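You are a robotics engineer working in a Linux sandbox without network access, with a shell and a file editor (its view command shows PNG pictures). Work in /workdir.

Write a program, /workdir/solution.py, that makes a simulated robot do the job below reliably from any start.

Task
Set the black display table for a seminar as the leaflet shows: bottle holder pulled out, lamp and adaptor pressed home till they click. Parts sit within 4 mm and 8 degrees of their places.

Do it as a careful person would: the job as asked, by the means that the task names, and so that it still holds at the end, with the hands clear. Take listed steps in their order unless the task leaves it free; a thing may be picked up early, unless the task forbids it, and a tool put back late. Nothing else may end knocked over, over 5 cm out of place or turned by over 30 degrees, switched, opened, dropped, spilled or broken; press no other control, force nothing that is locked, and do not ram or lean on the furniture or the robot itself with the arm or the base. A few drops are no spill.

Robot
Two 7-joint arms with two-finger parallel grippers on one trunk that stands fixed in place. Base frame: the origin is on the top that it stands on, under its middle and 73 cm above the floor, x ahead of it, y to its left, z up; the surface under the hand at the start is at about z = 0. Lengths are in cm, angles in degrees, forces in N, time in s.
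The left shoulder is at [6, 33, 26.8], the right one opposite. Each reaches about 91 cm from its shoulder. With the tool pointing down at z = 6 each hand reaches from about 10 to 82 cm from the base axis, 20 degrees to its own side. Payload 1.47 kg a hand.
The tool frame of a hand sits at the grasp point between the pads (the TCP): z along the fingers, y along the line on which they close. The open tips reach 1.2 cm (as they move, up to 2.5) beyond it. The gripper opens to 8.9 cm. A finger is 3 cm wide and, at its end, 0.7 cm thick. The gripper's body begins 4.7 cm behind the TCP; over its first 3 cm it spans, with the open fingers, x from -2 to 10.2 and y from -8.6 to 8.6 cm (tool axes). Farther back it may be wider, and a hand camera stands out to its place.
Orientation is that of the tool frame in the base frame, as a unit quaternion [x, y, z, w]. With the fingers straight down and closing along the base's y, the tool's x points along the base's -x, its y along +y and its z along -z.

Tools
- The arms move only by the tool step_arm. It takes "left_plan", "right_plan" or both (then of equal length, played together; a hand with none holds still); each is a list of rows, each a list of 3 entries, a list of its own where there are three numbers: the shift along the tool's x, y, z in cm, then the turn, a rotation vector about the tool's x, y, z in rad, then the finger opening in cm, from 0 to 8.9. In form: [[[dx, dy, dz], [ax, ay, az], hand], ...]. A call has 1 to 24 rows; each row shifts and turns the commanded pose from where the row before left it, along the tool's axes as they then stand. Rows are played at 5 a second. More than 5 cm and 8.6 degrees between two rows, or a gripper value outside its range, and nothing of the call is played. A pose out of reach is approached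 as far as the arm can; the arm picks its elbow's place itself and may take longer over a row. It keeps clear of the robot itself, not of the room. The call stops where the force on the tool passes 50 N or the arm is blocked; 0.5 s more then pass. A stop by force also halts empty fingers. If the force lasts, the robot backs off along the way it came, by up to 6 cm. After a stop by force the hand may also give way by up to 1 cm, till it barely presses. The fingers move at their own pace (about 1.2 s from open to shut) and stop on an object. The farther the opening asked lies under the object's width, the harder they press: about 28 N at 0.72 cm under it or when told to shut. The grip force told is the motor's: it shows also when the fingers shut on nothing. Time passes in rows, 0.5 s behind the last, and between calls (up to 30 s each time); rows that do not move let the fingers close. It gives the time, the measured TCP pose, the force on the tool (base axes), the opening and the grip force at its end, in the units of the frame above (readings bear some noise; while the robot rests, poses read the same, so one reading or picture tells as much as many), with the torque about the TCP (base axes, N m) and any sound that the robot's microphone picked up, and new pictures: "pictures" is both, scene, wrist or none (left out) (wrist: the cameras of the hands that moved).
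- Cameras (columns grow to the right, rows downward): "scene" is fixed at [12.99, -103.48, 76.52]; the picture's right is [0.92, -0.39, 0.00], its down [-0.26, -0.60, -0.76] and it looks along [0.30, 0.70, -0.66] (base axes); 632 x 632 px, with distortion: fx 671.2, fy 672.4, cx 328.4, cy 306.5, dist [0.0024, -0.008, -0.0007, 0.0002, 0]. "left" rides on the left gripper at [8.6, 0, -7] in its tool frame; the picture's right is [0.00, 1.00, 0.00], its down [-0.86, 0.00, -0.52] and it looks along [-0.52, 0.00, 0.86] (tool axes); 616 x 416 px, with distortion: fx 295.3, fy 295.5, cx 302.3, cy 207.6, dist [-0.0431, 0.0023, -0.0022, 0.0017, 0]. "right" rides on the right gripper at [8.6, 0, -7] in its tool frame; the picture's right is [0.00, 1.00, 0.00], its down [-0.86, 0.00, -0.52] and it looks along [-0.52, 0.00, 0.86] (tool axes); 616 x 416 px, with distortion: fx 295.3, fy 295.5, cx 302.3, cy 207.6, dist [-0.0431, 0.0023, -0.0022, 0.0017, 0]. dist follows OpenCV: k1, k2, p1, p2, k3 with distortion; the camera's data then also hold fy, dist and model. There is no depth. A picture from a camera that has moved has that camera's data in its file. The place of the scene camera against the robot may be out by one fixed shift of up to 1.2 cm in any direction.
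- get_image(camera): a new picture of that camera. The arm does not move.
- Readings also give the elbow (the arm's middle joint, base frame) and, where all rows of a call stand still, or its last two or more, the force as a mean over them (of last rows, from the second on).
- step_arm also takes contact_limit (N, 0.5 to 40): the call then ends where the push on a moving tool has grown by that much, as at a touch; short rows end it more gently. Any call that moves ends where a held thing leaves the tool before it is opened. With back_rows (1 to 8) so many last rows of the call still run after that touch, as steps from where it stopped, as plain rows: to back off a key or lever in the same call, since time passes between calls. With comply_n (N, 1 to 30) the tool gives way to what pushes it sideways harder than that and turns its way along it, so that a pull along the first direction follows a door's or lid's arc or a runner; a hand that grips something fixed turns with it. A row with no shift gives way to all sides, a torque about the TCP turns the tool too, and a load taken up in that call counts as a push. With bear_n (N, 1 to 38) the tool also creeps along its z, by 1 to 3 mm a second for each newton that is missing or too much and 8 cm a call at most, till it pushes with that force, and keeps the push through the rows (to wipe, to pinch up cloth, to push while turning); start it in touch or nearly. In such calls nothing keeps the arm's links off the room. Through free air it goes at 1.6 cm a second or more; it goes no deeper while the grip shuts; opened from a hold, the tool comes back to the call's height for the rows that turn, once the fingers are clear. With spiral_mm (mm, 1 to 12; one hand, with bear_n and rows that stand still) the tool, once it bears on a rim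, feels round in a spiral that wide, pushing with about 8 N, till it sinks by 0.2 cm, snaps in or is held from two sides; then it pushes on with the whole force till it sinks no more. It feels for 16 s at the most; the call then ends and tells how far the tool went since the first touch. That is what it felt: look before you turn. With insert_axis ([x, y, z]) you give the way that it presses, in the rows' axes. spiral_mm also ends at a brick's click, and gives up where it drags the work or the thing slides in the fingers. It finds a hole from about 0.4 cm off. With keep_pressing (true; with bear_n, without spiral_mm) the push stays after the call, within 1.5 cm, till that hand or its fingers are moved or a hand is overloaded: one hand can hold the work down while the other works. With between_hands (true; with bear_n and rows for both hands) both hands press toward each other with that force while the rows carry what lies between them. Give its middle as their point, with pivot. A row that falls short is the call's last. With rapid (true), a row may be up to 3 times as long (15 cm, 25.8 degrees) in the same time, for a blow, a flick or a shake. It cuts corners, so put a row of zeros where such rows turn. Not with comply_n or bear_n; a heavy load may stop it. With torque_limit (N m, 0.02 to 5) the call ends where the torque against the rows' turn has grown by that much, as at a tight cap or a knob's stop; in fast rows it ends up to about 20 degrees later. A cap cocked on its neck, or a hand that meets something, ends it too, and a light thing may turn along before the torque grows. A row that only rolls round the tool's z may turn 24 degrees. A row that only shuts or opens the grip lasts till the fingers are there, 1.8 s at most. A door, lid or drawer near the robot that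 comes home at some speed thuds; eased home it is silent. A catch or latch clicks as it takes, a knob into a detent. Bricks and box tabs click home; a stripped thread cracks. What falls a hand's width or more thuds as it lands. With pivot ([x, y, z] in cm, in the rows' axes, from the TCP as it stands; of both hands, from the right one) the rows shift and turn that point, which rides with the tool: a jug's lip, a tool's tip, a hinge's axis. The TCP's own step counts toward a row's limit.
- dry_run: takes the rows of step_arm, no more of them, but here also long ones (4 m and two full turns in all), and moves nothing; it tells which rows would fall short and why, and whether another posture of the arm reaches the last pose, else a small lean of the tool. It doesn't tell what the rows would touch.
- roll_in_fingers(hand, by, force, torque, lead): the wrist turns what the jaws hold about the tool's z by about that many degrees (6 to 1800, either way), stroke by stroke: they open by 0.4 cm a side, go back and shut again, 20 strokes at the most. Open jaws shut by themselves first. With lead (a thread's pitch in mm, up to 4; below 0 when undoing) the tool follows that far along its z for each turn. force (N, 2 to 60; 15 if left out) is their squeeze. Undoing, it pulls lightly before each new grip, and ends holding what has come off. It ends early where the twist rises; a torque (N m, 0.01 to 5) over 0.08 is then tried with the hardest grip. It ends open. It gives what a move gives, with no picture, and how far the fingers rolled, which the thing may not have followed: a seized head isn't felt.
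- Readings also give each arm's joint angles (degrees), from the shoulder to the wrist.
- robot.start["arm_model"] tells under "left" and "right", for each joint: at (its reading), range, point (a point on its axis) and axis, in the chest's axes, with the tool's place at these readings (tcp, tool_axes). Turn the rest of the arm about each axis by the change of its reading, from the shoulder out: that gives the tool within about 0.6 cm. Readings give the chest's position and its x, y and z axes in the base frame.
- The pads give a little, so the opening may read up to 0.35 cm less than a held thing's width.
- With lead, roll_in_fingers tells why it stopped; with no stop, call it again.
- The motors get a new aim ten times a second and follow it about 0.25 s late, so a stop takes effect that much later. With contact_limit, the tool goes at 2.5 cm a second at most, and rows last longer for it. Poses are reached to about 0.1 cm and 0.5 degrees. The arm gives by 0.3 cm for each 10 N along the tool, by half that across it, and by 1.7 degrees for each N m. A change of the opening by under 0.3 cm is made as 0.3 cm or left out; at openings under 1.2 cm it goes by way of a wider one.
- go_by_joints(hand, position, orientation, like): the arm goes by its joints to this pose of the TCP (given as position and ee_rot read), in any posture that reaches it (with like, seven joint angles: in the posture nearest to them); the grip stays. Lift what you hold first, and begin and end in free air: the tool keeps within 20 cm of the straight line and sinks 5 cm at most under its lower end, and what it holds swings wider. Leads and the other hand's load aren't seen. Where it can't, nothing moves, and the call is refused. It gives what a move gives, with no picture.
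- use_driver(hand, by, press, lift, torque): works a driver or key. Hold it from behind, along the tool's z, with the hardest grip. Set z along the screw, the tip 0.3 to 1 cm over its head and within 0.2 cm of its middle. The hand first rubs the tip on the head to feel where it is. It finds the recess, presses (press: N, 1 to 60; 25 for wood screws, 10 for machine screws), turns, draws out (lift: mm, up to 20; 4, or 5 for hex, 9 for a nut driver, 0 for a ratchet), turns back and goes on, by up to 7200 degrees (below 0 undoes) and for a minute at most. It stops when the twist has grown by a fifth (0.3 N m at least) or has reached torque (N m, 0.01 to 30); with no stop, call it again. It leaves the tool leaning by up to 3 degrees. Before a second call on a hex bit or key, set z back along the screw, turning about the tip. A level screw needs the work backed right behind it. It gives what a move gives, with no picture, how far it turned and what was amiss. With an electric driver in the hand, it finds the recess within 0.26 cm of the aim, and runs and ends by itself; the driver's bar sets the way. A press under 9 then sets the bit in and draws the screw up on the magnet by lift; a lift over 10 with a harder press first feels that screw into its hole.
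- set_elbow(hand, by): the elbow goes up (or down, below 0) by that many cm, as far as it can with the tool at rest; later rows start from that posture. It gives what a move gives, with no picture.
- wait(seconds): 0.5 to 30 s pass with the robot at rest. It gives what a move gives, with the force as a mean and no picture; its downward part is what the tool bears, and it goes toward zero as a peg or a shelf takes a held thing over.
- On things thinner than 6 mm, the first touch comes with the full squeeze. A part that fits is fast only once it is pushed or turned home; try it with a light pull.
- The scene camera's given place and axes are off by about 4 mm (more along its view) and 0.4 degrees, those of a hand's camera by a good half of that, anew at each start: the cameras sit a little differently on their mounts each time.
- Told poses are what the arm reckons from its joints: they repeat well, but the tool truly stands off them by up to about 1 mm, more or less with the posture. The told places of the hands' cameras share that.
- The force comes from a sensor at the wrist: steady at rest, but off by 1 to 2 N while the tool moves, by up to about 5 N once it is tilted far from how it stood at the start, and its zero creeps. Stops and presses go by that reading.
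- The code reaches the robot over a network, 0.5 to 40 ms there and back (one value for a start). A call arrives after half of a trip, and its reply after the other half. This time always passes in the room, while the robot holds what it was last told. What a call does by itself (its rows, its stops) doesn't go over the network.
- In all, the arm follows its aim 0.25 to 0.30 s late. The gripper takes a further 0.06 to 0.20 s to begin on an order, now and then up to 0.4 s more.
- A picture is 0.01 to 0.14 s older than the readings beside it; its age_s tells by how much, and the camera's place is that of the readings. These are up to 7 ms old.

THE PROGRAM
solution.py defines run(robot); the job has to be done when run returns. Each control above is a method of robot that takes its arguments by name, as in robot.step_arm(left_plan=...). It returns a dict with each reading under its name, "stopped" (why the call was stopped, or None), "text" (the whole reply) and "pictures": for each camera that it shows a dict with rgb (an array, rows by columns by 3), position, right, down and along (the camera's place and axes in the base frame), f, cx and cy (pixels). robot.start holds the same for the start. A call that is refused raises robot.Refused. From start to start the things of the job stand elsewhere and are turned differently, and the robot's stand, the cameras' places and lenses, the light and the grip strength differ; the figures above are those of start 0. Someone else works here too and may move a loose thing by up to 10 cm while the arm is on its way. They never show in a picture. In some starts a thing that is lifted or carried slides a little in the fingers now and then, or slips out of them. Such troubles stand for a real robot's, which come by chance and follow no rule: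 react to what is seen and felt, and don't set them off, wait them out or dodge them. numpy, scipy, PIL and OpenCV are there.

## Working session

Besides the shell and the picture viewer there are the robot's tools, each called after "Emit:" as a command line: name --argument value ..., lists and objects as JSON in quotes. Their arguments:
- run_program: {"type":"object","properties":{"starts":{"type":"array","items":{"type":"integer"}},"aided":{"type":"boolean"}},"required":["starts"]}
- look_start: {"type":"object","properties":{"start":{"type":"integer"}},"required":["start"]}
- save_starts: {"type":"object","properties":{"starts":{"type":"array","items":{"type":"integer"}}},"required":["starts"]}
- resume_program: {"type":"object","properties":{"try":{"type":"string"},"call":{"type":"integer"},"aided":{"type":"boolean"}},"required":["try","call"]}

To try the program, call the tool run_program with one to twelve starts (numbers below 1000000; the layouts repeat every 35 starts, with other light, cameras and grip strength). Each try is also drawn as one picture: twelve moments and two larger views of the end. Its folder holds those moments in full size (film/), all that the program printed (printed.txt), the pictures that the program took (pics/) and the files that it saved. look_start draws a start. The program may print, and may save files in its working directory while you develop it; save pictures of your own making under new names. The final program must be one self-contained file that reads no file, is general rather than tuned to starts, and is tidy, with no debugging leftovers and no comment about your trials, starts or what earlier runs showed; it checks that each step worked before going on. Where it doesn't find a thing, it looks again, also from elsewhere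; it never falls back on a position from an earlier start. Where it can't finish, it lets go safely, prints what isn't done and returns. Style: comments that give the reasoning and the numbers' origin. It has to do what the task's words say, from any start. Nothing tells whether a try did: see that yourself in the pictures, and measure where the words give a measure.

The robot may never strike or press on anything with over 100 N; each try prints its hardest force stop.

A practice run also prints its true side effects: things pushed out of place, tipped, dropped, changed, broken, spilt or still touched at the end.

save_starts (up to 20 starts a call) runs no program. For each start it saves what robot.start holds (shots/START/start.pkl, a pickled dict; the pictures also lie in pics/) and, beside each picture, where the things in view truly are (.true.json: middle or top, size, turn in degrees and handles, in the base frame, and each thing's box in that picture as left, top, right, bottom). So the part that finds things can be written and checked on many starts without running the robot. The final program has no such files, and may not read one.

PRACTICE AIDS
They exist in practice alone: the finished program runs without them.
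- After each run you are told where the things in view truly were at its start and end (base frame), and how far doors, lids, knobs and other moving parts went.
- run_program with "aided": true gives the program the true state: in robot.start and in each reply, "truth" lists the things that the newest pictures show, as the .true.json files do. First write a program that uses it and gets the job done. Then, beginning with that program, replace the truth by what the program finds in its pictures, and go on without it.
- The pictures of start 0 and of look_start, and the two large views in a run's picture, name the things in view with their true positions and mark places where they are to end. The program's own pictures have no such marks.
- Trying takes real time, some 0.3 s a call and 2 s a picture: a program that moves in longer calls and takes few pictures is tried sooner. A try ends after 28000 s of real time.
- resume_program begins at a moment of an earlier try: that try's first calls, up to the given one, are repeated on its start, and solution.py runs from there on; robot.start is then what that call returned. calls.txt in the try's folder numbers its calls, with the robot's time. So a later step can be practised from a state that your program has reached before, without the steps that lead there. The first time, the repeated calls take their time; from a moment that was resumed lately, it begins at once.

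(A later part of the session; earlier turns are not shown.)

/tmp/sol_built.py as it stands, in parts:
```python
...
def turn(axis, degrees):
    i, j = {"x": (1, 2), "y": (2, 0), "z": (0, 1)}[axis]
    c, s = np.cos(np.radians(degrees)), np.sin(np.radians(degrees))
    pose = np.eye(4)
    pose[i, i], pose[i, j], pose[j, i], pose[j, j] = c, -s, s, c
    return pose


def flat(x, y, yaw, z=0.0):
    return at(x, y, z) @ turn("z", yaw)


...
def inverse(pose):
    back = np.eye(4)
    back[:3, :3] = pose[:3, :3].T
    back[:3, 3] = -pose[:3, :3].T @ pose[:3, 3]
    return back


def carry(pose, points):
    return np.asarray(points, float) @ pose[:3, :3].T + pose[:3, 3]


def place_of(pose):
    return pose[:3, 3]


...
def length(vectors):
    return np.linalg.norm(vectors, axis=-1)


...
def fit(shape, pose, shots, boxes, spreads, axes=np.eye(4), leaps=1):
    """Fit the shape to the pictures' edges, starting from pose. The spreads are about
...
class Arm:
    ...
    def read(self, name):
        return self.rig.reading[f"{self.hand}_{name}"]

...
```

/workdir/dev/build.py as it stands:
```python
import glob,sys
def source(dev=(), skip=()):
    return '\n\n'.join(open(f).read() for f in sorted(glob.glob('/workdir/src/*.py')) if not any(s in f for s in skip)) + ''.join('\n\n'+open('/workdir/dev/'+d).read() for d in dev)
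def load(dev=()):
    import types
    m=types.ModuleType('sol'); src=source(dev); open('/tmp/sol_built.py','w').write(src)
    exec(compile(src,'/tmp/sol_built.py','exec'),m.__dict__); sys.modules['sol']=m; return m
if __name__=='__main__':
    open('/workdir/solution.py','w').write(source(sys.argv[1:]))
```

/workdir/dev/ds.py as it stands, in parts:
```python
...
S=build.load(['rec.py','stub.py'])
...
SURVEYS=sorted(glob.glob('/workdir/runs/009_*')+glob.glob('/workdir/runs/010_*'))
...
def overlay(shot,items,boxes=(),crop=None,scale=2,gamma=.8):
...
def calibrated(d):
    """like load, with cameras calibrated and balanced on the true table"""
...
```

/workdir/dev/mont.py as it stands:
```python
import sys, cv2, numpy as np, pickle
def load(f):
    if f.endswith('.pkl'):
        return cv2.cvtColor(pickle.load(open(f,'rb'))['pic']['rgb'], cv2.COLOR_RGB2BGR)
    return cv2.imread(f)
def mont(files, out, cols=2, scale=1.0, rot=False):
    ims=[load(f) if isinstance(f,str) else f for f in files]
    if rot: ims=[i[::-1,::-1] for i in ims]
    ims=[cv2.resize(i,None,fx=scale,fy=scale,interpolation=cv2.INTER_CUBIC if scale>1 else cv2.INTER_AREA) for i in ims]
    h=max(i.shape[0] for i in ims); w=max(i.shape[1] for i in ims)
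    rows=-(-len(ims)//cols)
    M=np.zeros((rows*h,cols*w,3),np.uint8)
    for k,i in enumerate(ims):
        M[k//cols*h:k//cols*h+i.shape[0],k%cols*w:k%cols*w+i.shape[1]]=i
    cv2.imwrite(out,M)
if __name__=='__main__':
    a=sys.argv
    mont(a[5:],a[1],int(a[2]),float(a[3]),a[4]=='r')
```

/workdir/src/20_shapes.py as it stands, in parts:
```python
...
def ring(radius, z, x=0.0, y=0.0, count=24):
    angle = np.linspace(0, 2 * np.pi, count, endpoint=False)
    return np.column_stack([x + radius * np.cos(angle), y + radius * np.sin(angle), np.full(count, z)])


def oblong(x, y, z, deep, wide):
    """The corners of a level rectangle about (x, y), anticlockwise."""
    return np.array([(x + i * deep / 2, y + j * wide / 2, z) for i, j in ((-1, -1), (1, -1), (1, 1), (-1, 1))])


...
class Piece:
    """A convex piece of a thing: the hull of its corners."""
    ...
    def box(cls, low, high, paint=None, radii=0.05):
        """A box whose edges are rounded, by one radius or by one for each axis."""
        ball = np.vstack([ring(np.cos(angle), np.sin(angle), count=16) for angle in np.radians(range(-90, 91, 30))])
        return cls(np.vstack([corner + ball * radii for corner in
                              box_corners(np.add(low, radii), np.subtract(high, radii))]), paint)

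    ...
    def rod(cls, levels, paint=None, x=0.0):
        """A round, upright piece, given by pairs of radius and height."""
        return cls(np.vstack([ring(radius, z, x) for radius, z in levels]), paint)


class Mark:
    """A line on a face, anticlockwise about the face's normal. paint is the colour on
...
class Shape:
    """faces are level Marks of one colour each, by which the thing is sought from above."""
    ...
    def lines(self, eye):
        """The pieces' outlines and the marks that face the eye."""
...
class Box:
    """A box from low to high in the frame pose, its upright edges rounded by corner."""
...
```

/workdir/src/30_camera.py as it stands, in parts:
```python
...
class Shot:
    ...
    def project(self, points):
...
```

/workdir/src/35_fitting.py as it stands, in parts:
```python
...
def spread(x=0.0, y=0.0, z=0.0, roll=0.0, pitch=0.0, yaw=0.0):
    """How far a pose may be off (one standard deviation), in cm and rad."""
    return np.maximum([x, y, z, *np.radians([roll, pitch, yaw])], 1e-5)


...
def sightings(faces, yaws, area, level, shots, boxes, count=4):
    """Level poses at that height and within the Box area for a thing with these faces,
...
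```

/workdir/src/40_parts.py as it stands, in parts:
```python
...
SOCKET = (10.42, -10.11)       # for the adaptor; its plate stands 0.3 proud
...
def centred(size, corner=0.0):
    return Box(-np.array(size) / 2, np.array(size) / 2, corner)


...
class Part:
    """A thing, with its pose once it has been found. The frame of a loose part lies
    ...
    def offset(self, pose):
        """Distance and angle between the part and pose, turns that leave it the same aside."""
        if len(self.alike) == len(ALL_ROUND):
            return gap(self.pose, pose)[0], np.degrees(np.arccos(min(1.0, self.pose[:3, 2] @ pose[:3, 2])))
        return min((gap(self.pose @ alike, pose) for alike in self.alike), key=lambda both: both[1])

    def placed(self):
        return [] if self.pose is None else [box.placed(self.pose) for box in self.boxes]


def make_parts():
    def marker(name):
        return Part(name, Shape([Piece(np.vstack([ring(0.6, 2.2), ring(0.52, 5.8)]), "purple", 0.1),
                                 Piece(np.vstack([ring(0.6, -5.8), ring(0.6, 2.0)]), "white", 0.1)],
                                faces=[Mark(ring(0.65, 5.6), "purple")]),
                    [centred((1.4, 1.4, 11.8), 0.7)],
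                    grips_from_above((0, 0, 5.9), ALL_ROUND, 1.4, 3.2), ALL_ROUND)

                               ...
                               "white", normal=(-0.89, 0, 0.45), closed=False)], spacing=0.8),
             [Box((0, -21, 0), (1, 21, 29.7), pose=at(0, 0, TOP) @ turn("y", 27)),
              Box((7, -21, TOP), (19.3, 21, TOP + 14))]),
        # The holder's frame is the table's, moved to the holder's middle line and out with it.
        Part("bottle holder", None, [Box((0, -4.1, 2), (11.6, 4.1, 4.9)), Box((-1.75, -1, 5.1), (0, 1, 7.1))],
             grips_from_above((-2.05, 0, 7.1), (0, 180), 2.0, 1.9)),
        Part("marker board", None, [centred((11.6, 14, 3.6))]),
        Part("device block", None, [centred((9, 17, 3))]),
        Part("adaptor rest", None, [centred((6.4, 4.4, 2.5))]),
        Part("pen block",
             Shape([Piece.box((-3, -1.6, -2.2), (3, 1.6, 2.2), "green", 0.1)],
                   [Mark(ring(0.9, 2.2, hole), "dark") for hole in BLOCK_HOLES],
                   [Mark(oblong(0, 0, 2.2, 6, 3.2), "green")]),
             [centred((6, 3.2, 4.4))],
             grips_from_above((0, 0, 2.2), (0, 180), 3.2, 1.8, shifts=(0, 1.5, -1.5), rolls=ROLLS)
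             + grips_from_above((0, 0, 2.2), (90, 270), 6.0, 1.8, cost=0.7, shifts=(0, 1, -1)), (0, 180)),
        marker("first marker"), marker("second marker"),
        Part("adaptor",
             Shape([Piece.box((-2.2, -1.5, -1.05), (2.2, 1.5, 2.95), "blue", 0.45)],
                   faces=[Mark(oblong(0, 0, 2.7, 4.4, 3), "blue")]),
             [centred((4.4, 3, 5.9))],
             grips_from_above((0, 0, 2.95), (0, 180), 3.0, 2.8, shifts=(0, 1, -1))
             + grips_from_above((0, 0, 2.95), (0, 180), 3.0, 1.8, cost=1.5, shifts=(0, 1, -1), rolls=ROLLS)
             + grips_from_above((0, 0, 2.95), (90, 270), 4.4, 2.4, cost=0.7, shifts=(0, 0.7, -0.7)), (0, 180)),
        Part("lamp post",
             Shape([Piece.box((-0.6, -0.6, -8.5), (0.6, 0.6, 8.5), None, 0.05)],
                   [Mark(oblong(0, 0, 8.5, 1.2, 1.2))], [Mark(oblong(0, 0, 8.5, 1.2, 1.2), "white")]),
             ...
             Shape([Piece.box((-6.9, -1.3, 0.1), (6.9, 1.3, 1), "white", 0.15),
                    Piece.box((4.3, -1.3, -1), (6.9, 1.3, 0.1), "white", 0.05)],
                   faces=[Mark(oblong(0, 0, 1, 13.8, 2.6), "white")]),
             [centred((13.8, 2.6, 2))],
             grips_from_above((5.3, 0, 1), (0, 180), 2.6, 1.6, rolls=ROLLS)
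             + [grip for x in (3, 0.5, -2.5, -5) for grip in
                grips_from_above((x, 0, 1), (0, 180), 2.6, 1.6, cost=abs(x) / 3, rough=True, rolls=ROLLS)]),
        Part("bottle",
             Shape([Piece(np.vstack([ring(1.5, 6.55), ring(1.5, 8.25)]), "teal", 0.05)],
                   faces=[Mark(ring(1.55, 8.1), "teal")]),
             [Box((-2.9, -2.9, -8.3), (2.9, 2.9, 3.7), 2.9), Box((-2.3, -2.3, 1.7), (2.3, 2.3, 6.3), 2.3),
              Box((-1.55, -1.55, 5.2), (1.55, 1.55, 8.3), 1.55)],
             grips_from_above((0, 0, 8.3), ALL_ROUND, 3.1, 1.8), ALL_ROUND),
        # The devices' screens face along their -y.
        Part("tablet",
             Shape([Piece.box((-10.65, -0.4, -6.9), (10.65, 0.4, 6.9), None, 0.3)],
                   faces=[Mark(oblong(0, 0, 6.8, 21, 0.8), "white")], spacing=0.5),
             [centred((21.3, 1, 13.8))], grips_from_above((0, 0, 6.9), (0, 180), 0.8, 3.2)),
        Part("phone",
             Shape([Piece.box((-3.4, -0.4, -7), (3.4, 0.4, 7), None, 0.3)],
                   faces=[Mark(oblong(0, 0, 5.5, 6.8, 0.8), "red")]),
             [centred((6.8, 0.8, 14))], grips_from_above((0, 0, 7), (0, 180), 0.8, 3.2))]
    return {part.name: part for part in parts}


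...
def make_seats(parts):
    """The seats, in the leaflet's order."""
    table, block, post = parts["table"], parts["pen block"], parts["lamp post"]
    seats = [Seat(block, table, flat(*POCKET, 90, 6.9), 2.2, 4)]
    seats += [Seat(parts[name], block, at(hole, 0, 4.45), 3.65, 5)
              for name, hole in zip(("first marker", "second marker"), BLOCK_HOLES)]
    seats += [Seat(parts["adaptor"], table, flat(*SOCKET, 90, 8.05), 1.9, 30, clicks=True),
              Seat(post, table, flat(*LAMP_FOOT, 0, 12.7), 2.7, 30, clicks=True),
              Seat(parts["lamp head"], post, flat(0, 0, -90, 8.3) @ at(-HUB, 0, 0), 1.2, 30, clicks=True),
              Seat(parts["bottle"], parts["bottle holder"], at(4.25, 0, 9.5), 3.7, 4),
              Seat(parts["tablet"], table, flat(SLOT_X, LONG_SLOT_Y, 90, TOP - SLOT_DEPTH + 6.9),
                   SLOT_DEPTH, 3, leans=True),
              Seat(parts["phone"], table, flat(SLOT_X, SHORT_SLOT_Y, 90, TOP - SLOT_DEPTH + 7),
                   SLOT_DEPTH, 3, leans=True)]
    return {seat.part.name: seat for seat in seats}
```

View /workdir/v/a.png

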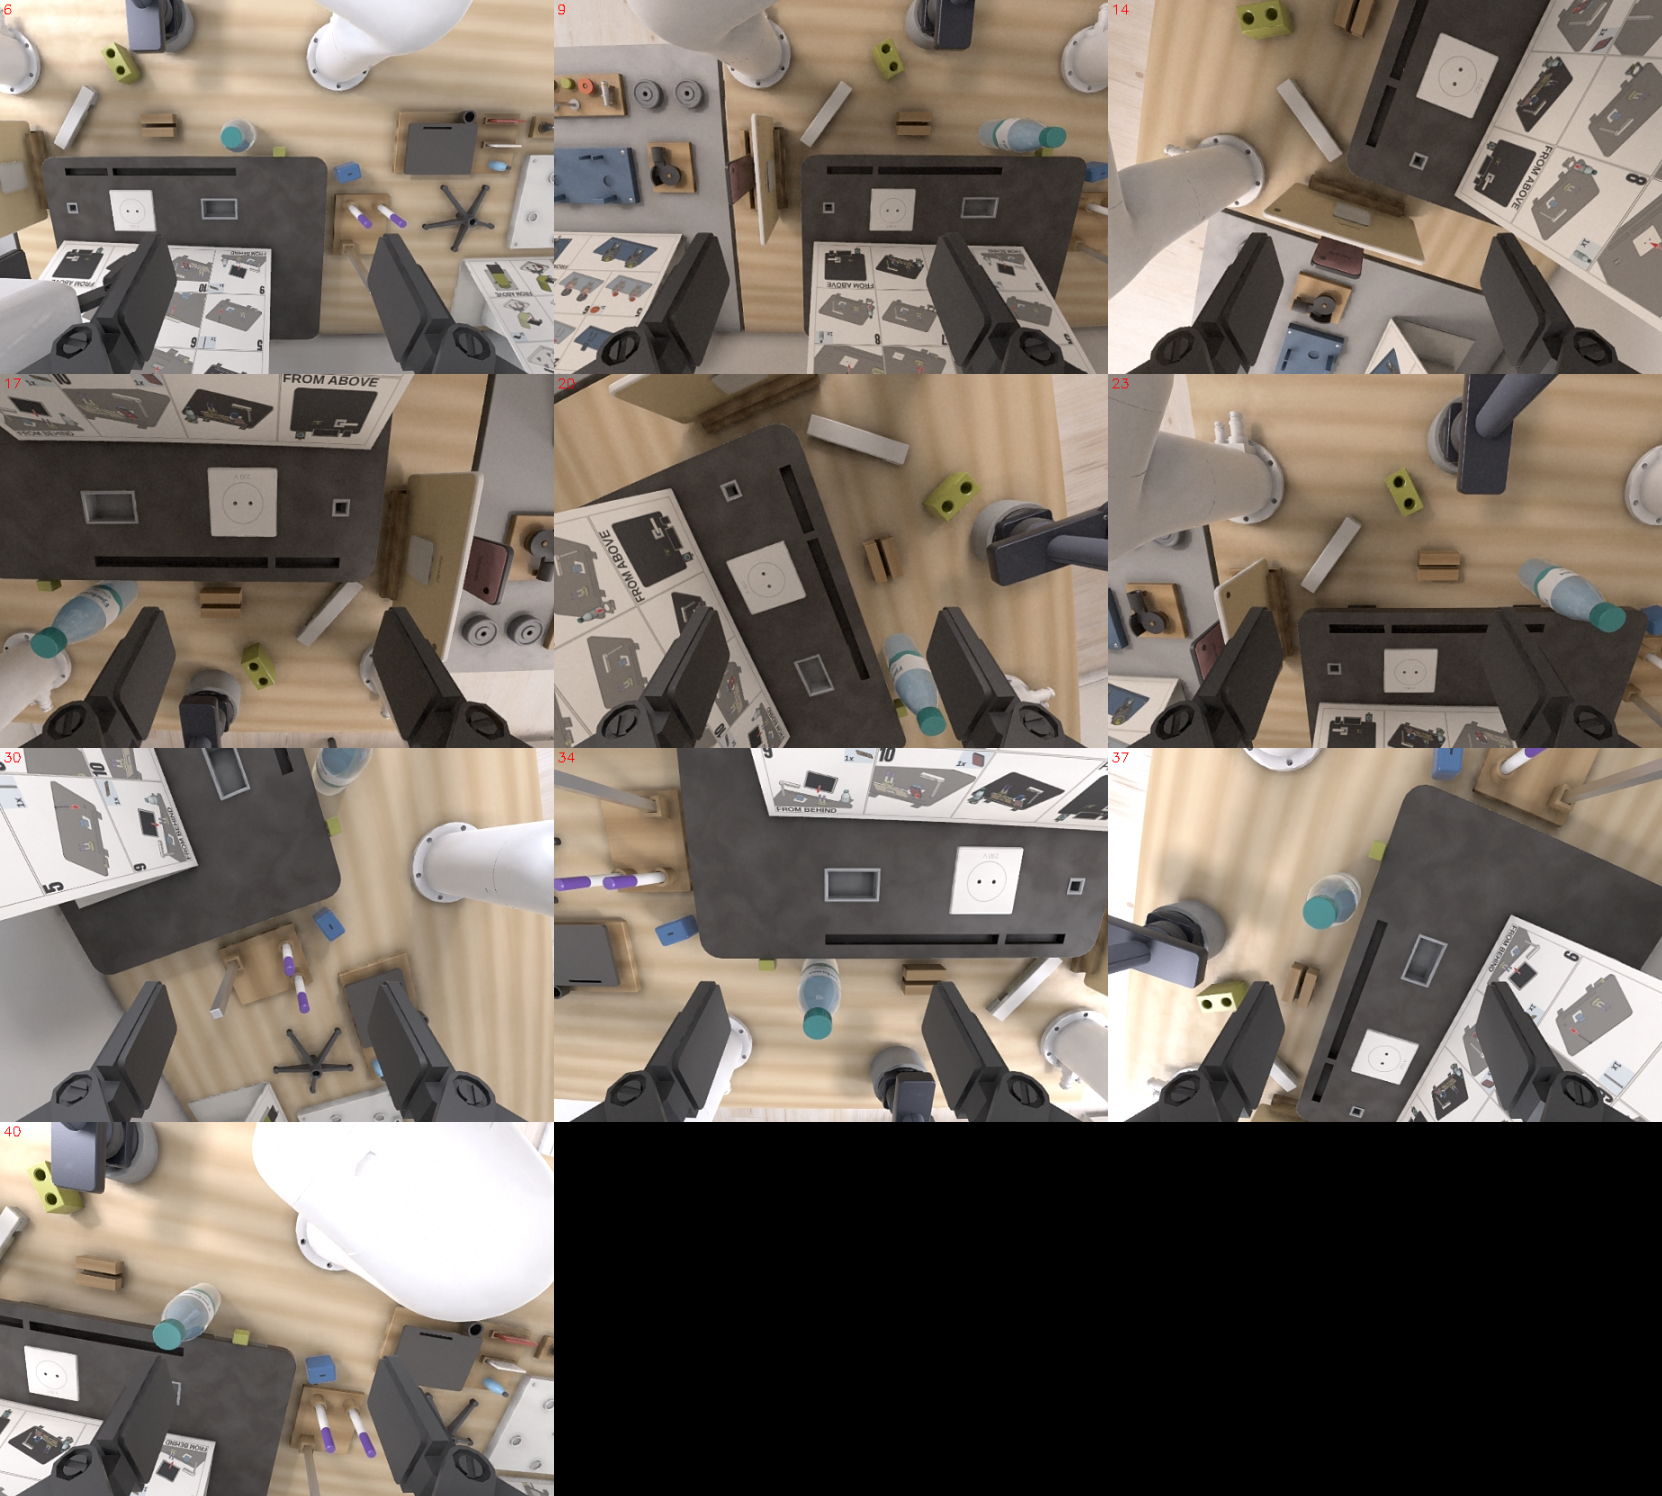

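```bash
cd /workdir && export OMP_NUM_THREADS=1 OPENBLAS_NUM_THREADS=1 && python3 - <<'E'
import re
s=open('src/40_parts.py').read()
s=s.replace('''Shape([Piece(np.vstack([ring(0.6, 2.2), ring(0.52, 5.8)]), "purple", 0.1),
                                 Piece(np.vstack([ring(0.6, -5.8), ring(0.6, 2.0)]), "white", 0.1)],''','''Shape([Piece.rod([(0.7, 2.1), (0.62, 5.8), (0.52, 5.9)], "purple"),
                                 Piece.rod([(0.7, -5.9), (0.7, 2.1)], "white")],''')
s=s.replace('''Shape([Piece(np.vstack([ring(1.5, 6.55), ring(1.5, 8.25)]), "teal", 0.05)],''','''Shape([Piece.rod([(1.55, 6.5), (1.55, 8.3)], "teal")],''')
s=s.replace('Mark(ring(0.9, 2.2, hole), "dark")','Mark(ring(0.78, 2.2, hole), "dark")')
s=s.replace('Piece.box((-2.2, -1.5, -1.05), (2.2, 1.5, 2.95), "blue", 0.45)','Piece.box((-2.2, -1.5, -1.3), (2.2, 1.5, 2.95), "blue", 0.45)')
s=s.replace('flat(*SOCKET, 90, 8.05), 1.9, 30','flat(*SOCKET, 90, 8.3), 1.65, 35')
s=s.replace('(10.65, 0.4, 6.9), None, 0.3)','(10.65, 0.4, 6.9), None, (0.9, 0.3, 0.9))').replace('(3.4, 0.4, 7), None, 0.3)','(3.4, 0.4, 7), None, (0.9, 0.3, 0.9))')
s=s.replace('Part("adaptor rest", None, [centred((6.4, 4.4, 2.5))]),','''Part("adaptor rest", Shape([Piece.box((-3.2, -2.2, -1.25), (3.2, 2.2, 1.25))],
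                                   faces=[Mark(oblong(0, 0, 1.25, 6.4, 4.4), "timber")]),
             [centred((6.4, 4.4, 2.5))], alike=(0, 180)),''')
open('src/40_parts.py','w').write(s)
E
cat > dev/t_find.py <<'E'
from ds import *
LEVEL={'pen block':2.2,'first marker':7.1,'adaptor':2.95,'lamp post':9.7,'lamp head':1.0,'bottle':8.3,'tablet':8.1,'phone':8.2,'adaptor rest':1.25}
YAWS={'pen block':range(0,180,10),'first marker':[0],'adaptor':range(0,180,10),'lamp post':range(0,90,15),'lamp head':range(0,180,5),'bottle':[0],'tablet':range(-40,41,2),'phone':range(-40,41,4),'adaptor rest':range(0,180,10)}
names=sys.argv[1].split(',')
for d in SURVEYS:
    rig,T,shots=calibrated(d); tb=T.table
    boxes=tb.placed()+T.parts['leaflet'].placed()
    for name in names:
        p=T.parts[name]; t0=time.time()
        area=S.Box((-32,-47,0),(32,47,0),pose=tb.pose)
        c=S.sightings(p.shape.faces,list(YAWS[name]),area,LEVEL[name],shots,boxes,4); t1=time.time()
        out=[]
        for pose in c:
            f=S.fit(p.shape,pose,shots,boxes,S.spread(.5,.5,yaw=6*(len(YAWS[name])>1)))
            dist,ang=p.offset(f.pose)
            out.append('%s%.2f/%d(%.2f,%.0f)'%('*' if dist<1 else ' ',f.support,f.count,dist,ang))
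        print(d[-11:],name,' '.join(out),'%.1f %.1fs'%(t1-t0,time.time()-t1),flush=True)
E
cd dev && python3 t_find.py "pen block,adaptor,bottle" | sort -k2,2 -s
```

```text
/009_start0 adaptor *0.79/538(0.08,1)  0.14/553(2.59,36)  0.20/503(1.93,18)  0.00/62(48.28,62) 1.1 0.3s
/009_start8 adaptor *0.70/271(0.13,2)  0.35/185(2.43,16)  0.28/272(1.98,11)  0.02/239(57.84,65) 1.2 0.3s
010_start35 adaptor *0.65/583(0.10,2)  0.22/544(1.96,6)  0.13/592(2.57,32)  0.03/91(9.98,62) 1.1 0.3s
010_start36 adaptor *0.56/459(0.09,2)  0.13/463(2.29,15)  0.14/488(2.09,5)  0.03/96(37.38,46) 1.1 0.3s
010_start37 adaptor *0.57/486(0.05,3)  0.16/511(2.20,13)  0.18/494(2.74,5)  0.01/41(37.92,8) 1.3 0.3s
010_start38 adaptor *0.57/432(0.12,2)  0.11/457(3.18,86)  0.20/250(2.84,4)  0.00/40(49.01,80) 1.1 0.3s
010_start39 adaptor *0.69/533(0.11,2)  0.16/496(2.66,17)  0.12/535(2.63,21)  0.04/109(16.62,27) 1.2 0.3s
010_start40 adaptor *0.59/541(0.12,1)  0.10/551(2.61,12)  0.09/511(2.34,31)  0.00/90(38.63,64) 1.2 0.3s
010_start41 adaptor *0.70/550(0.09,2)  0.21/518(2.35,9)  0.19/539(2.81,15)  0.04/39(29.78,12) 1.2 0.3s
010_start42 adaptor *0.75/516(0.08,2)  0.15/510(2.68,35)  0.16/490(2.22,4)  0.09/15(46.41,58) 1.3 0.3s
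010_start43 adaptor *0.72/355(0.15,0)  0.23/349(1.97,12)  0.30/241(2.79,17)  0.04/34(6.88,16) 1.3 0.3s
010_start44 adaptor *0.61/532(0.07,1)  0.12/542(2.29,37)  0.09/518(2.87,30)  0.19/502(1.49,60) 1.3 0.4s
010_start45 adaptor *0.65/589(0.07,1)  0.15/603(1.50,40)  0.26/607(1.79,4)  0.01/71(6.48,33) 1.4 0.4s
010_start46 adaptor *0.65/477(0.14,3)  0.13/495(2.38,29)  0.15/471(1.85,4)  0.00/39(44.54,24) 1.2 0.3s
/009_start0 bottle *0.75/176(0.05,0)  0.02/31(44.03,0) 0.7 0.1s
/009_start8 bottle *0.76/307(0.10,0)  0.07/55(26.33,0)  0.00/12(43.78,0) 0.8 0.2s
010_start35 bottle *0.68/183(0.08,0)  0.01/28(46.39,0)  0.16/31(38.02,0)  0.05/26(41.33,0) 0.7 0.2s
010_start36 bottle *0.69/264(0.09,0)  0.01/30(55.33,0)  0.08/20(57.85,0) 0.8 0.1s
010_start37 bottle *0.70/144(0.15,0) 0.8 0.0s
010_start38 bottle *0.85/219(0.09,0)  0.00/0(27.89,0) 0.7 0.1s
010_start39 bottle *0.92/132(0.06,0)  0.00/0(38.23,0) 0.8 0.1s
010_start40 bottle *0.76/295(0.05,0) 0.8 0.1s
010_start41 bottle *0.83/322(0.09,0)  0.14/42(25.10,0)  0.05/49(34.87,0) 0.9 0.2s
010_start42 bottle *0.87/258(0.08,0)  0.00/0(27.58,0) 0.8 0.1s
010_start43 bottle *0.83/322(0.11,0)  0.12/29(60.31,0)  0.00/0(29.15,0) 0.8 0.1s
010_start44 bottle *0.67/161(0.09,0) 0.9 0.1s
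010_start45 bottle *0.78/126(0.07,0)  0.16/29(30.14,0) 0.8 0.1s
010_start46 bottle *0.93/132(0.18,0) 0.9 0.1s
/009_start0 pen block *0.70/751(0.03,1)  0.23/784(2.60,73)  0.23/703(2.72,71)  0.08/287(20.20,86) 1.2 0.4s
/009_start8 pen block *0.62/1051(0.04,0)  0.24/1052(3.24,1)  0.26/1050(3.26,1)  0.21/983(2.00,88) 1.3 0.5s
010_start35 pen block *0.65/851(0.06,1)  0.20/881(2.49,73)  0.21/850(2.63,74)  0.29/819(2.10,90) 1.2 0.5s
010_start36 pen block *0.63/872(0.11,0)  0.21/892(2.45,73)  0.23/922(2.39,82)  0.07/426(20.47,89) 1.1 0.4s
010_start37 pen block *0.79/804(0.05,1)  0.27/905(3.27,1)  0.44/533(3.16,0)  0.14/338(16.00,4) 1.2 0.5s
010_start38 pen block *0.76/936(0.07,0)  0.27/898(3.24,4)  0.32/915(3.25,0)  0.12/340(12.99,37) 1.1 0.4s
010_start39 pen block *0.67/968(0.11,1)  0.27/968(3.26,3)  0.26/938(3.21,2)  0.08/493(31.64,10) 1.2 0.5s
010_start40 pen block *0.73/858(0.03,1)  0.24/862(2.65,73)  0.18/849(2.34,82)  0.24/765(2.69,67) 1.2 0.5s
010_start41 pen block *0.78/866(0.02,0)  0.32/856(3.27,1)  0.38/777(3.20,0)  0.29/873(2.04,82) 1.3 0.5s
010_start42 pen block *0.74/744(0.10,0)  0.28/807(3.31,1)  0.31/770(3.14,1)  0.13/514(17.46,63) 1.3 0.4s
010_start43 pen block *0.68/860(0.11,1)  0.17/873(2.80,54)  0.25/898(3.26,0)  0.22/864(2.61,78) 1.4 0.6s
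010_start44 pen block *0.74/1009(0.01,0)  0.30/871(2.57,73)  0.24/1030(2.50,78)  0.28/1008(3.21,1) 1.4 0.6s
010_start45 pen block *0.73/846(0.01,1)  0.28/818(3.24,1)  0.28/867(3.25,1)  0.15/372(21.10,56) 1.4 0.5s
010_start46 pen block *0.64/709(0.13,0)  0.30/840(3.09,2)  0.24/566(3.43,5)  0.14/357(51.86,35) 1.2 0.4s
```

```bash
cd /workdir/dev && export OMP_NUM_THREADS=1 OPENBLAS_NUM_THREADS=1 && python3 t_find.py "first marker,lamp post,lamp head,tablet,phone,adaptor rest" | sort -k2,3 -s
```

```text
/009_start0 adaptor rest *0.72/580(0.06,0)  0.47/423(24.97,73)  0.53/283(29.70,86)  0.41/587(1.46,2) 1.3 0.4s
/009_start8 adaptor rest *0.72/754(0.06,0)  0.41/573(26.72,77)  0.38/367(29.04,84)  0.24/328(48.15,60) 1.6 0.4s
010_start35 adaptor rest *0.70/685(0.07,0)  0.52/268(29.56,86)  0.50/381(24.74,75)  0.41/300(25.93,76) 1.6 0.4s
010_start36 adaptor rest *0.71/734(0.12,0)  0.48/292(33.61,90)  0.38/258(30.25,89)  0.40/268(28.01,85) 1.4 0.4s
010_start37 adaptor rest *0.71/735(0.11,0)  0.38/410(29.22,70)  0.35/529(26.70,71)  0.18/391(47.54,78) 1.6 0.4s
010_start38 adaptor rest *0.66/652(0.07,0)  0.37/479(48.24,82)  0.24/409(48.98,62)  0.36/638(1.93,0) 2.1 0.4s
010_start39 adaptor rest *0.74/736(0.11,0)  0.51/311(27.54,90)  0.44/584(25.81,70)  0.30/483(44.03,21) 1.5 0.4s
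010_start40 adaptor rest *0.81/730(0.09,0)  0.44/462(44.26,59)  0.51/456(24.22,81)  0.51/288(28.99,83) 1.4 0.4s
010_start41 adaptor rest *0.71/728(0.06,0)  0.54/353(26.43,84)  0.46/489(49.81,21)  0.38/526(26.70,74) 1.3 0.3s
010_start42 adaptor rest *0.74/734(0.12,1)  0.27/369(47.59,90)  0.23/387(47.18,88)  0.23/372(47.37,90) 1.3 0.3s
010_start43 adaptor rest *0.75/731(0.06,0)  0.47/506(26.49,73)  0.34/484(46.00,90)  0.44/329(29.41,88) 1.4 0.4s
010_start44 adaptor rest *0.69/727(0.12,1)  0.42/490(24.05,79)  0.51/292(28.03,85)  0.35/435(46.85,69) 1.7 0.4s
010_start45 adaptor rest *0.75/735(0.09,0)  0.32/739(2.25,1)  0.26/480(44.34,88)  0.45/735(1.30,0) 1.6 0.4s
010_start46 adaptor rest *0.66/726(0.13,0)  0.33/489(45.64,57)  0.38/493(46.43,56)  0.33/369(47.53,89) 1.4 0.4s
/009_start0 first marker  0.73/246(6.03,0) *0.65/270(0.04,0)  0.27/253(1.44,0)  0.06/124(94.57,0) 0.8 0.3s
/009_start8 first marker  0.70/307(5.99,0) *0.66/208(0.07,0)  0.07/393(9.82,0)  0.00/0(56.18,0) 1.1 0.3s
010_start35 first marker  0.71/419(6.13,0) *0.69/335(0.10,0)  0.19/405(7.58,0)  0.15/452(7.59,0) 1.6 0.5s
010_start36 first marker  0.71/509(6.07,0) *0.66/423(0.14,0)  0.15/445(3.48,0)  0.11/152(93.20,0) 1.1 0.4s
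010_start37 first marker  0.74/479(5.95,0) *0.71/456(0.06,0)  0.17/476(2.24,0)  0.00/0(23.81,0) 1.0 0.4s
010_start38 first marker  0.73/494(6.16,0) *0.65/375(0.18,0)  0.12/453(2.39,0)  0.00/0(61.43,0) 1.0 0.4s
010_start39 first marker  0.78/433(6.08,0) *0.68/465(0.06,0)  0.19/473(1.49,0)  0.36/71(24.88,0) 1.1 0.4s
010_start40 first marker  0.70/519(6.04,0) *0.57/355(0.06,0)  0.23/494(4.31,0)  0.00/0(59.35,0) 1.1 0.4s
010_start41 first marker  0.71/490(6.00,0) *0.65/280(0.02,0)  0.14/337(1.81,0)  0.16/534(7.91,0) 0.9 0.4s
010_start42 first marker  0.74/547(6.07,0) *0.70/478(0.08,0)  0.22/493(1.70,0)  0.13/516(1.89,0) 0.9 0.4s
010_start43 first marker  0.72/499(6.02,0) *0.70/383(0.12,0)  0.13/415(2.68,0)  0.07/401(3.49,0) 1.0 0.4s
010_start44 first marker  0.70/488(6.06,0) *0.70/475(0.05,0)  0.09/515(7.53,0)  0.14/482(1.68,0) 1.0 0.4s
010_start45 first marker  0.74/522(6.02,0) *0.73/429(0.05,0)  0.18/470(2.43,0)  0.00/0(58.38,0) 1.0 0.3s
010_start46 first marker  0.74/425(6.16,0) *0.62/196(0.21,0)  0.23/359(3.54,0)  0.25/435(7.68,0) 1.0 0.4s
/009_start0 lamp head *0.90/763(0.13,180)  0.66/761(1.81,180)  0.63/726(2.55,180)  0.55/737(4.30,180) 1.4 0.6s
/009_start8 lamp head *0.77/955(0.07,0)  0.51/950(2.33,0)  0.55/910(2.76,0)  0.39/964(4.88,0) 1.6 0.6s
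010_start35 lamp head *0.82/887(0.06,180)  0.65/885(1.48,180)  0.62/858(2.55,180)  0.23/355(54.32,121) 1.7 0.7s
010_start36 lamp head *0.83/882(0.20,180)  0.63/868(1.80,180)  0.61/784(2.49,180)  0.51/803(4.80,180) 1.6 0.8s
010_start37 lamp head *0.85/964(0.12,0)  0.62/964(1.79,0)  0.62/913(2.45,0)  0.61/776(4.53,0) 1.6 0.6s
010_start38 lamp head *0.89/617(0.13,180)  0.56/690(2.23,180)  0.75/599(1.56,180)  0.43/725(4.34,179) 1.6 0.7s
010_start39 lamp head *0.87/985(0.08,179)  0.61/1002(2.26,179)  0.57/964(2.13,180)  0.45/943(4.20,180) 1.7 0.6s
010_start40 lamp head *0.85/1008(0.08,179)  0.55/917(2.79,179)  0.62/1003(1.61,179)  0.56/789(4.27,179) 1.7 0.7s
010_start41 lamp head *0.80/912(0.12,179)  0.58/893(2.11,179)  0.53/895(3.13,179)  0.43/923(4.69,180) 1.6 0.6s
010_start42 lamp head *0.81/902(0.22,179)  0.55/888(2.63,180)  0.57/880(2.74,179)  0.42/916(4.92,180) 1.5 0.6s
010_start43 lamp head *0.82/906(0.07,0)  0.53/913(2.49,0)  0.57/838(2.99,0)  0.43/907(4.70,0) 1.8 0.7s
010_start44 lamp head *0.87/843(0.19,180)  0.69/701(1.92,180)  0.61/874(2.35,180)  0.65/567(4.26,180) 2.3 0.6s
010_start45 lamp head *0.81/958(0.11,180)  0.57/994(1.75,180)  0.70/831(2.30,180)  0.41/980(4.65,180) 1.5 0.5s
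010_start46 lamp head *0.88/972(0.17,180)  0.67/908(1.78,180)  0.66/1001(2.14,180)  0.52/995(5.20,180) 1.5 0.5s
/009_start0 lamp post *0.58/385(0.09,5)  0.42/343(7.17,29)  0.19/320(8.32,31)  0.27/312(79.89,34) 0.7 0.3s
/009_start8 lamp post *0.70/387(0.04,0)  0.69/364(9.18,4)  0.09/200(40.11,44)  0.87/94(17.75,2) 0.9 0.3s
010_start35 lamp post *0.53/404(0.20,4)  0.29/478(6.77,32)  0.30/319(80.10,34)  0.08/373(45.95,42) 0.8 0.4s
010_start36 lamp post *0.63/556(0.09,1)  0.24/380(77.36,41)  0.48/64(13.49,43)  0.20/174(65.44,36) 0.9 0.3s
010_start37 lamp post *0.64/673(0.11,3)  0.26/534(61.78,37)  0.60/185(13.59,2)  0.67/76(50.71,4) 0.8 0.3s
010_start38 lamp post *0.66/457(0.14,1)  0.58/79(14.44,10)  0.25/304(84.00,10)  0.16/137(56.38,6) 0.9 0.3s
010_start39 lamp post *0.83/764(0.10,0)  0.54/106(55.46,17)  0.21/489(78.52,17)  0.25/445(67.51,18) 0.8 0.4s
010_start40 lamp post *0.69/440(0.07,1)  0.64/87(49.16,31)  0.68/76(8.34,34)  0.33/333(28.09,10) 0.9 0.4s
010_start41 lamp post *0.74/397(0.06,3)  0.58/82(58.94,6)  0.29/584(73.17,36)  0.12/796(65.49,32) 0.8 0.4s
010_start42 lamp post *0.61/532(0.06,0)  0.61/56(12.06,30)  0.64/104(53.02,24)  0.05/242(10.61,28) 0.7 0.3s
010_start43 lamp post *0.78/555(0.07,0)  0.25/329(79.74,5)  0.13/203(40.27,42)  0.46/18(49.31,43) 0.8 0.3s
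010_start44 lamp post *0.61/519(0.14,0)  0.57/55(17.98,9)  0.33/379(79.87,11)  0.01/380(48.60,7) 0.8 0.3s
010_start45 lamp post *0.64/747(0.11,1)  0.61/79(50.05,3)  0.53/75(11.50,2)  0.02/240(18.26,0) 0.7 0.3s
010_start46 lamp post *0.65/647(0.20,2)  0.48/479(7.78,42)  0.83/123(16.79,36)  0.71/61(56.90,27) 0.8 0.3s
/009_start0 phone *0.46/402(0.09,0)  0.34/475(3.71,2)  0.19/461(2.05,55)  0.26/359(1.94,5) 1.1 0.3s
010_start35 phone *0.47/361(0.03,0)  0.34/454(3.81,1)  0.31/411(2.41,48)  0.24/379(2.84,13) 1.1 0.4s
010_start36 phone *0.51/430(0.09,0)  0.24/492(3.78,7)  0.28/453(1.75,3)  0.24/491(5.68,1) 1.1 0.3s
010_start38 phone *0.51/453(0.08,1)  0.30/486(1.73,15)  0.22/487(2.22,40)  0.20/428(2.35,5) 1.1 0.3s
010_start44 phone *0.52/464(0.14,0)  0.25/499(3.15,6)  0.23/500(3.32,31)  0.32/459(1.11,16) 1.2 0.8s
010_start43 phone *0.53/501(0.30,5)  0.32/514(1.37,34)  0.32/506(3.06,2)  0.36/456(1.80,0) 1.3 0.4s
/009_start8 phone *0.58/538(0.10,0)  0.30/589(3.46,7)  0.24/506(2.30,5)  0.23/564(1.47,35) 1.1 0.4s
010_start40 phone *0.62/419(0.06,0)  0.25/500(1.92,48)  0.29/445(1.74,1)  0.30/400(1.71,2) 1.2 0.3s
010_start37 phone *0.62/464(0.05,0)  0.28/489(3.84,10)  0.28/520(3.21,44)  0.28/385(2.30,40) 1.2 0.4s
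010_start39 phone *0.62/484(0.16,0)  0.34/574(3.80,3)  0.24/543(4.02,42)  0.27/469(2.13,6) 1.2 0.4s
010_start41 phone *0.64/490(0.16,1)  0.37/561(4.04,1)  0.33/580(4.63,3)  0.28/543(2.74,46) 1.0 0.3s
010_start46 phone *0.64/546(0.09,1)  0.22/535(2.74,43)  0.33/540(2.64,3)  0.42/654(4.30,1) 1.1 0.3s
010_start45 phone *0.73/521(0.07,1)  0.34/538(2.89,1)  0.30/543(2.21,53)  0.33/595(2.56,3) 1.2 0.4s
010_start42 phone *0.75/507(0.21,1)  0.35/533(2.58,12)  0.49/503(1.59,2)  0.51/551(2.68,55) 1.1 0.4s
010_start36 tablet *0.71/517(0.18,1)  0.44/525(4.51,1) *0.78/514(0.28,0)  0.37/549(7.86,1) 1.3 0.5s
010_start39 tablet *0.71/591(0.22,0) *0.71/594(0.23,0)  0.40/580(3.26,0)  0.34/611(4.86,0) 1.2 0.4s
010_start44 tablet *0.74/524(0.24,0)  0.40/548(2.16,0)  0.39/516(4.77,1)  0.45/524(1.97,0) 1.1 0.4s
010_start41 tablet *0.74/568(0.31,0)  0.43/550(2.82,1)  0.40/577(2.12,0)  0.39/531(6.05,2) 1.1 0.4s
/009_start8 tablet *0.75/660(0.28,0)  0.34/658(1.95,6)  0.43/632(3.00,0)  0.29/669(4.93,5) 1.1 0.4s
010_start37 tablet *0.76/548(0.22,0)  0.39/543(2.80,0)  0.45/564(2.16,0)  0.35/534(4.87,0) 1.1 0.4s
/009_start0 tablet *0.78/519(0.33,0)  0.46/504(2.73,1)  0.49/517(2.57,1)  0.38/500(5.41,1) 1.1 0.4s
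010_start35 tablet *0.79/491(0.29,0)  0.41/486(2.78,1)  0.48/491(2.53,1)  0.35/481(5.33,1) 1.3 0.4s
010_start43 tablet *0.79/574(0.36,0)  0.42/580(1.59,0)  0.48/563(3.64,1)  0.37/619(5.65,0) 1.8 0.5s
010_start38 tablet *0.81/524(0.32,0)  0.49/472(2.75,0)  0.44/527(2.48,1)  0.51/395(5.49,1) 1.1 0.4s
010_start40 tablet *0.85/573(0.24,0)  0.45/583(3.17,0) *0.73/571(0.46,0)  0.41/579(6.21,1) 1.2 0.4s
010_start42 tablet *0.89/673(0.30,0)  0.47/681(2.79,0)  0.55/631(2.60,0)  0.44/696(6.09,0) 1.1 0.4s
010_start46 tablet *0.90/573(0.45,1)  0.60/590(2.42,0) *0.70/581(0.79,0)  0.45/421(5.19,4) 1.1 0.4s
010_start45 tablet *0.94/592(0.28,0)  0.42/547(2.61,0)  0.43/573(1.85,0)  0.39/481(5.27,0) 1.0 0.4s
```

```bash
cd /workdir/dev && export OMP_NUM_THREADS=1 OPENBLAS_NUM_THREADS=1 && cat > t2.py <<'E'
from ds import *
for d in SURVEYS:
    rig,T,shots=calibrated(d); tb=T.table
    boxes=tb.placed()+T.parts['leaflet'].placed()
    p=T.parts['lamp head']
    fs=[S.fit(p.shape,p.pose@S.turn('z',a),shots,boxes,S.spread(.3,.3,yaw=2)) for a in (0,180)]
    out=[d[-11:],'head',['%.2f'%f.support for f in fs]]
    for n in ('lamp head','tablet','phone','adaptor','pen block','lamp post','bottle','first marker'):
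        p=T.parts[n]; bx=boxes+[b for q in T.parts.values() if q is not p and q.name not in('table','leaflet','marker board','device block') for b in q.placed()]
        f=S.fit(p.shape,p.pose,shots,bx,S.spread(.3,.3,.3,yaw=2))
        out+=[n[-6:],S.place_of(S.inverse(p.pose)@f.pose)]
    print(*out,flush=True)
E
python3 t2.py
```

```text
/009_start0 head ['0.94', '0.90'] p head [0.04 0.13 0.04] tablet [ 0.03 -0.25  0.12] phone [ 0.09 -0.01  0.05] daptor [ 0.04  0.01 -0.19]  block [-0.02 -0.02 -0.05] p post [ 0.02 -0.05 -0.18] bottle [ 0.03 -0.04 -0.12] marker [0.03 0.04 0.06]
/009_start8 head ['0.77', '0.80'] p head [0.06 0.04 0.01] tablet [-0.04 -0.2   0.19] phone [-0.01 -0.01  0.15] daptor [ 0.   -0.12 -0.12]  block [-0.06 -0.02 -0.12] p post [ 0.01  0.   -0.07] bottle [0.05 0.06 0.12] marker [0.03 0.06 0.04]
010_start35 head ['0.86', '0.82'] p head [0.05 0.03 0.11] tablet [-0.03 -0.24  0.08] phone [0.01 0.02 0.08] daptor [ 0.06  0.04 -0.09]  block [-0.04  0.04  0.04] p post [ 0.14 -0.06 -0.21] bottle [0.03 0.   0.14] marker [0.1  0.03 0.05]
010_start36 head ['0.88', '0.83'] p head [ 0.17 -0.03  0.04] tablet [-0.02 -0.13  0.21] phone [-0.1   0.08 -0.59] daptor [-0.05  0.03  0.11]  block [ 0.1  -0.07 -0.  ] p post [ 0.11 -0.02  0.07] bottle [ 0.09  0.01 -0.09] marker [0.1  0.09 0.18]
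010_start37 head ['0.85', '0.88'] p head [-0.11  0.03  0.03] tablet [-0.08 -0.12  0.19] phone [-0.    0.02  0.12] daptor [-0.01 -0.02 -0.12]  block [-0.03  0.04  0.01] p post [ 0.01 -0.12  0.05] bottle [ 0.14 -0.08  0.17] marker [-0.05 -0.02  0.19]
010_start38 head ['0.96', '0.89'] p head [0.07 0.13 0.  ] tablet [ 0.07 -0.2   0.19] phone [-0.01  0.    0.23] daptor [ 0.   -0.12 -0.12]  block [ 0.03 -0.06 -0.08] p post [ 0.12 -0.01 -0.1 ] bottle [ 0.    0.09 -0.01] marker [0.17 0.08 0.13]
010_start39 head ['0.84', '0.87'] p head [-0.06  0.04  0.08] tablet [-0.   -0.17  0.09] phone [-0.15  0.01  0.05] daptor [-0.   -0.1  -0.12]  block [-0.06 -0.07  0.07] p post [ 0.08 -0.01 -0.13] bottle [-0.06 -0.05 -0.11] marker [ 0.07 -0.    0.04]
010_start40 head ['0.87', '0.85'] p head [ 0.03 -0.07  0.02] tablet [-0.06 -0.16  0.17] phone [0.02 0.11 0.09] daptor [ 0.09  0.04 -0.09]  block [0.04 0.   0.05] p post [ 0.06 -0.05  0.03] bottle [-0.02 -0.04  0.07] marker [0.07 0.   0.23]
010_start41 head ['0.86', '0.80'] p head [ 0.12 -0.01  0.01] tablet [ 0.06 -0.21  0.19] phone [ 0.11 -0.06  0.1 ] daptor [ 0.03 -0.06 -0.1 ]  block [ 0.02  0.01 -0.01] p post [-0.05 -0.02 -0.01] bottle [0.07 0.06 0.13] marker [0.   0.02 0.1 ]
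010_start42 head ['0.87', '0.81'] p head [ 0.23  0.01 -0.  ] tablet [ 0.17 -0.19  0.26] phone [ 0.17 -0.05  0.15] daptor [-0.03 -0.01 -0.12]  block [ 0.08  0.06 -0.06] p post [ 0.   -0.03 -0.1 ] bottle [0.07 0.05 0.11] marker [ 0.08 -0.03  0.02]
010_start43 head ['0.82', '0.82'] p head [0.   0.06 0.02] tablet [ 0.03 -0.26  0.21] phone [-0.01 -0.06  0.22] daptor [-0.03 -0.14 -0.01]  block [-0.05 -0.09 -0.17] p post [ 0.05  0.04 -0.04] bottle [0.1  0.05 0.09] marker [0.01 0.11 0.14]
010_start44 head ['0.88', '0.86'] p head [ 0.16 -0.05  0.03] tablet [-0.17 -0.13  0.08] phone [-0.1   0.05 -0.58] daptor [ 0.01 -0.06 -0.11]  block [ 0.01  0.   -0.02] p post [ 0.08 -0.1  -0.04] bottle [ 0.05 -0.06  0.28] marker [0.05 0.01 0.09]
010_start45 head ['0.85', '0.81'] p head [ 0.01 -0.11  0.04] tablet [-0.11 -0.22  0.14] phone [-0.06 -0.01  0.14] daptor [-0.01  0.06 -0.14]  block [-0.01 -0.01 -0.02] p post [ 0.1  -0.03 -0.01] bottle [0.05 0.   0.27] marker [0.05 0.03 0.19]
010_start46 head ['0.90', '0.88'] p head [ 0.16 -0.02  0.08] tablet [ 0.21 -0.11 -0.73] phone [-0.   -0.04  0.21] daptor [ 0.15  0.05 -0.18]  block [0.11 0.05 0.06] p post [ 0.09 -0.16 -0.17] bottle [-0.11 -0.13 -0.02] marker [ 0.14 -0.15 -0.05]
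```

```bash
cd /workdir/dev && export OMP_NUM_THREADS=1 OPENBLAS_NUM_THREADS=1 && cat > t3.py <<'E'
from ds import *
name=sys.argv[1]; r=int(sys.argv[2]); ims=[]
for d in [SURVEYS[int(k)] for k in sys.argv[3].split(',')]:
    rig,T,shots=calibrated(d); p=T.parts[name]
    bx=T.table.placed()+T.parts['leaflet'].placed()
    ss=sorted([s for s in shots if len(s.lines(p.shape,p.pose,bx))>30],key=lambda s:S.length(s.eye-S.place_of(p.pose)))[:int(sys.argv[4])]
    for s in ss:
        im=overlay(s,[],crop=(S.place_of(p.pose),r),scale=3)
        c=s.project(S.place_of(p.pose)); e=s.project(S.carry(p.pose,[9,0,0])); cv2.circle(im,tuple(np.round((e-c+r)*3).astype(int)),4,(0,0,255),-1)
        ims.append(im)
mont(ims,'/workdir/v/a.png',int(sys.argv[4]))
E
python3 t3.py "lamp head" 70 0,1,10 4
```

```text
(no output)
```

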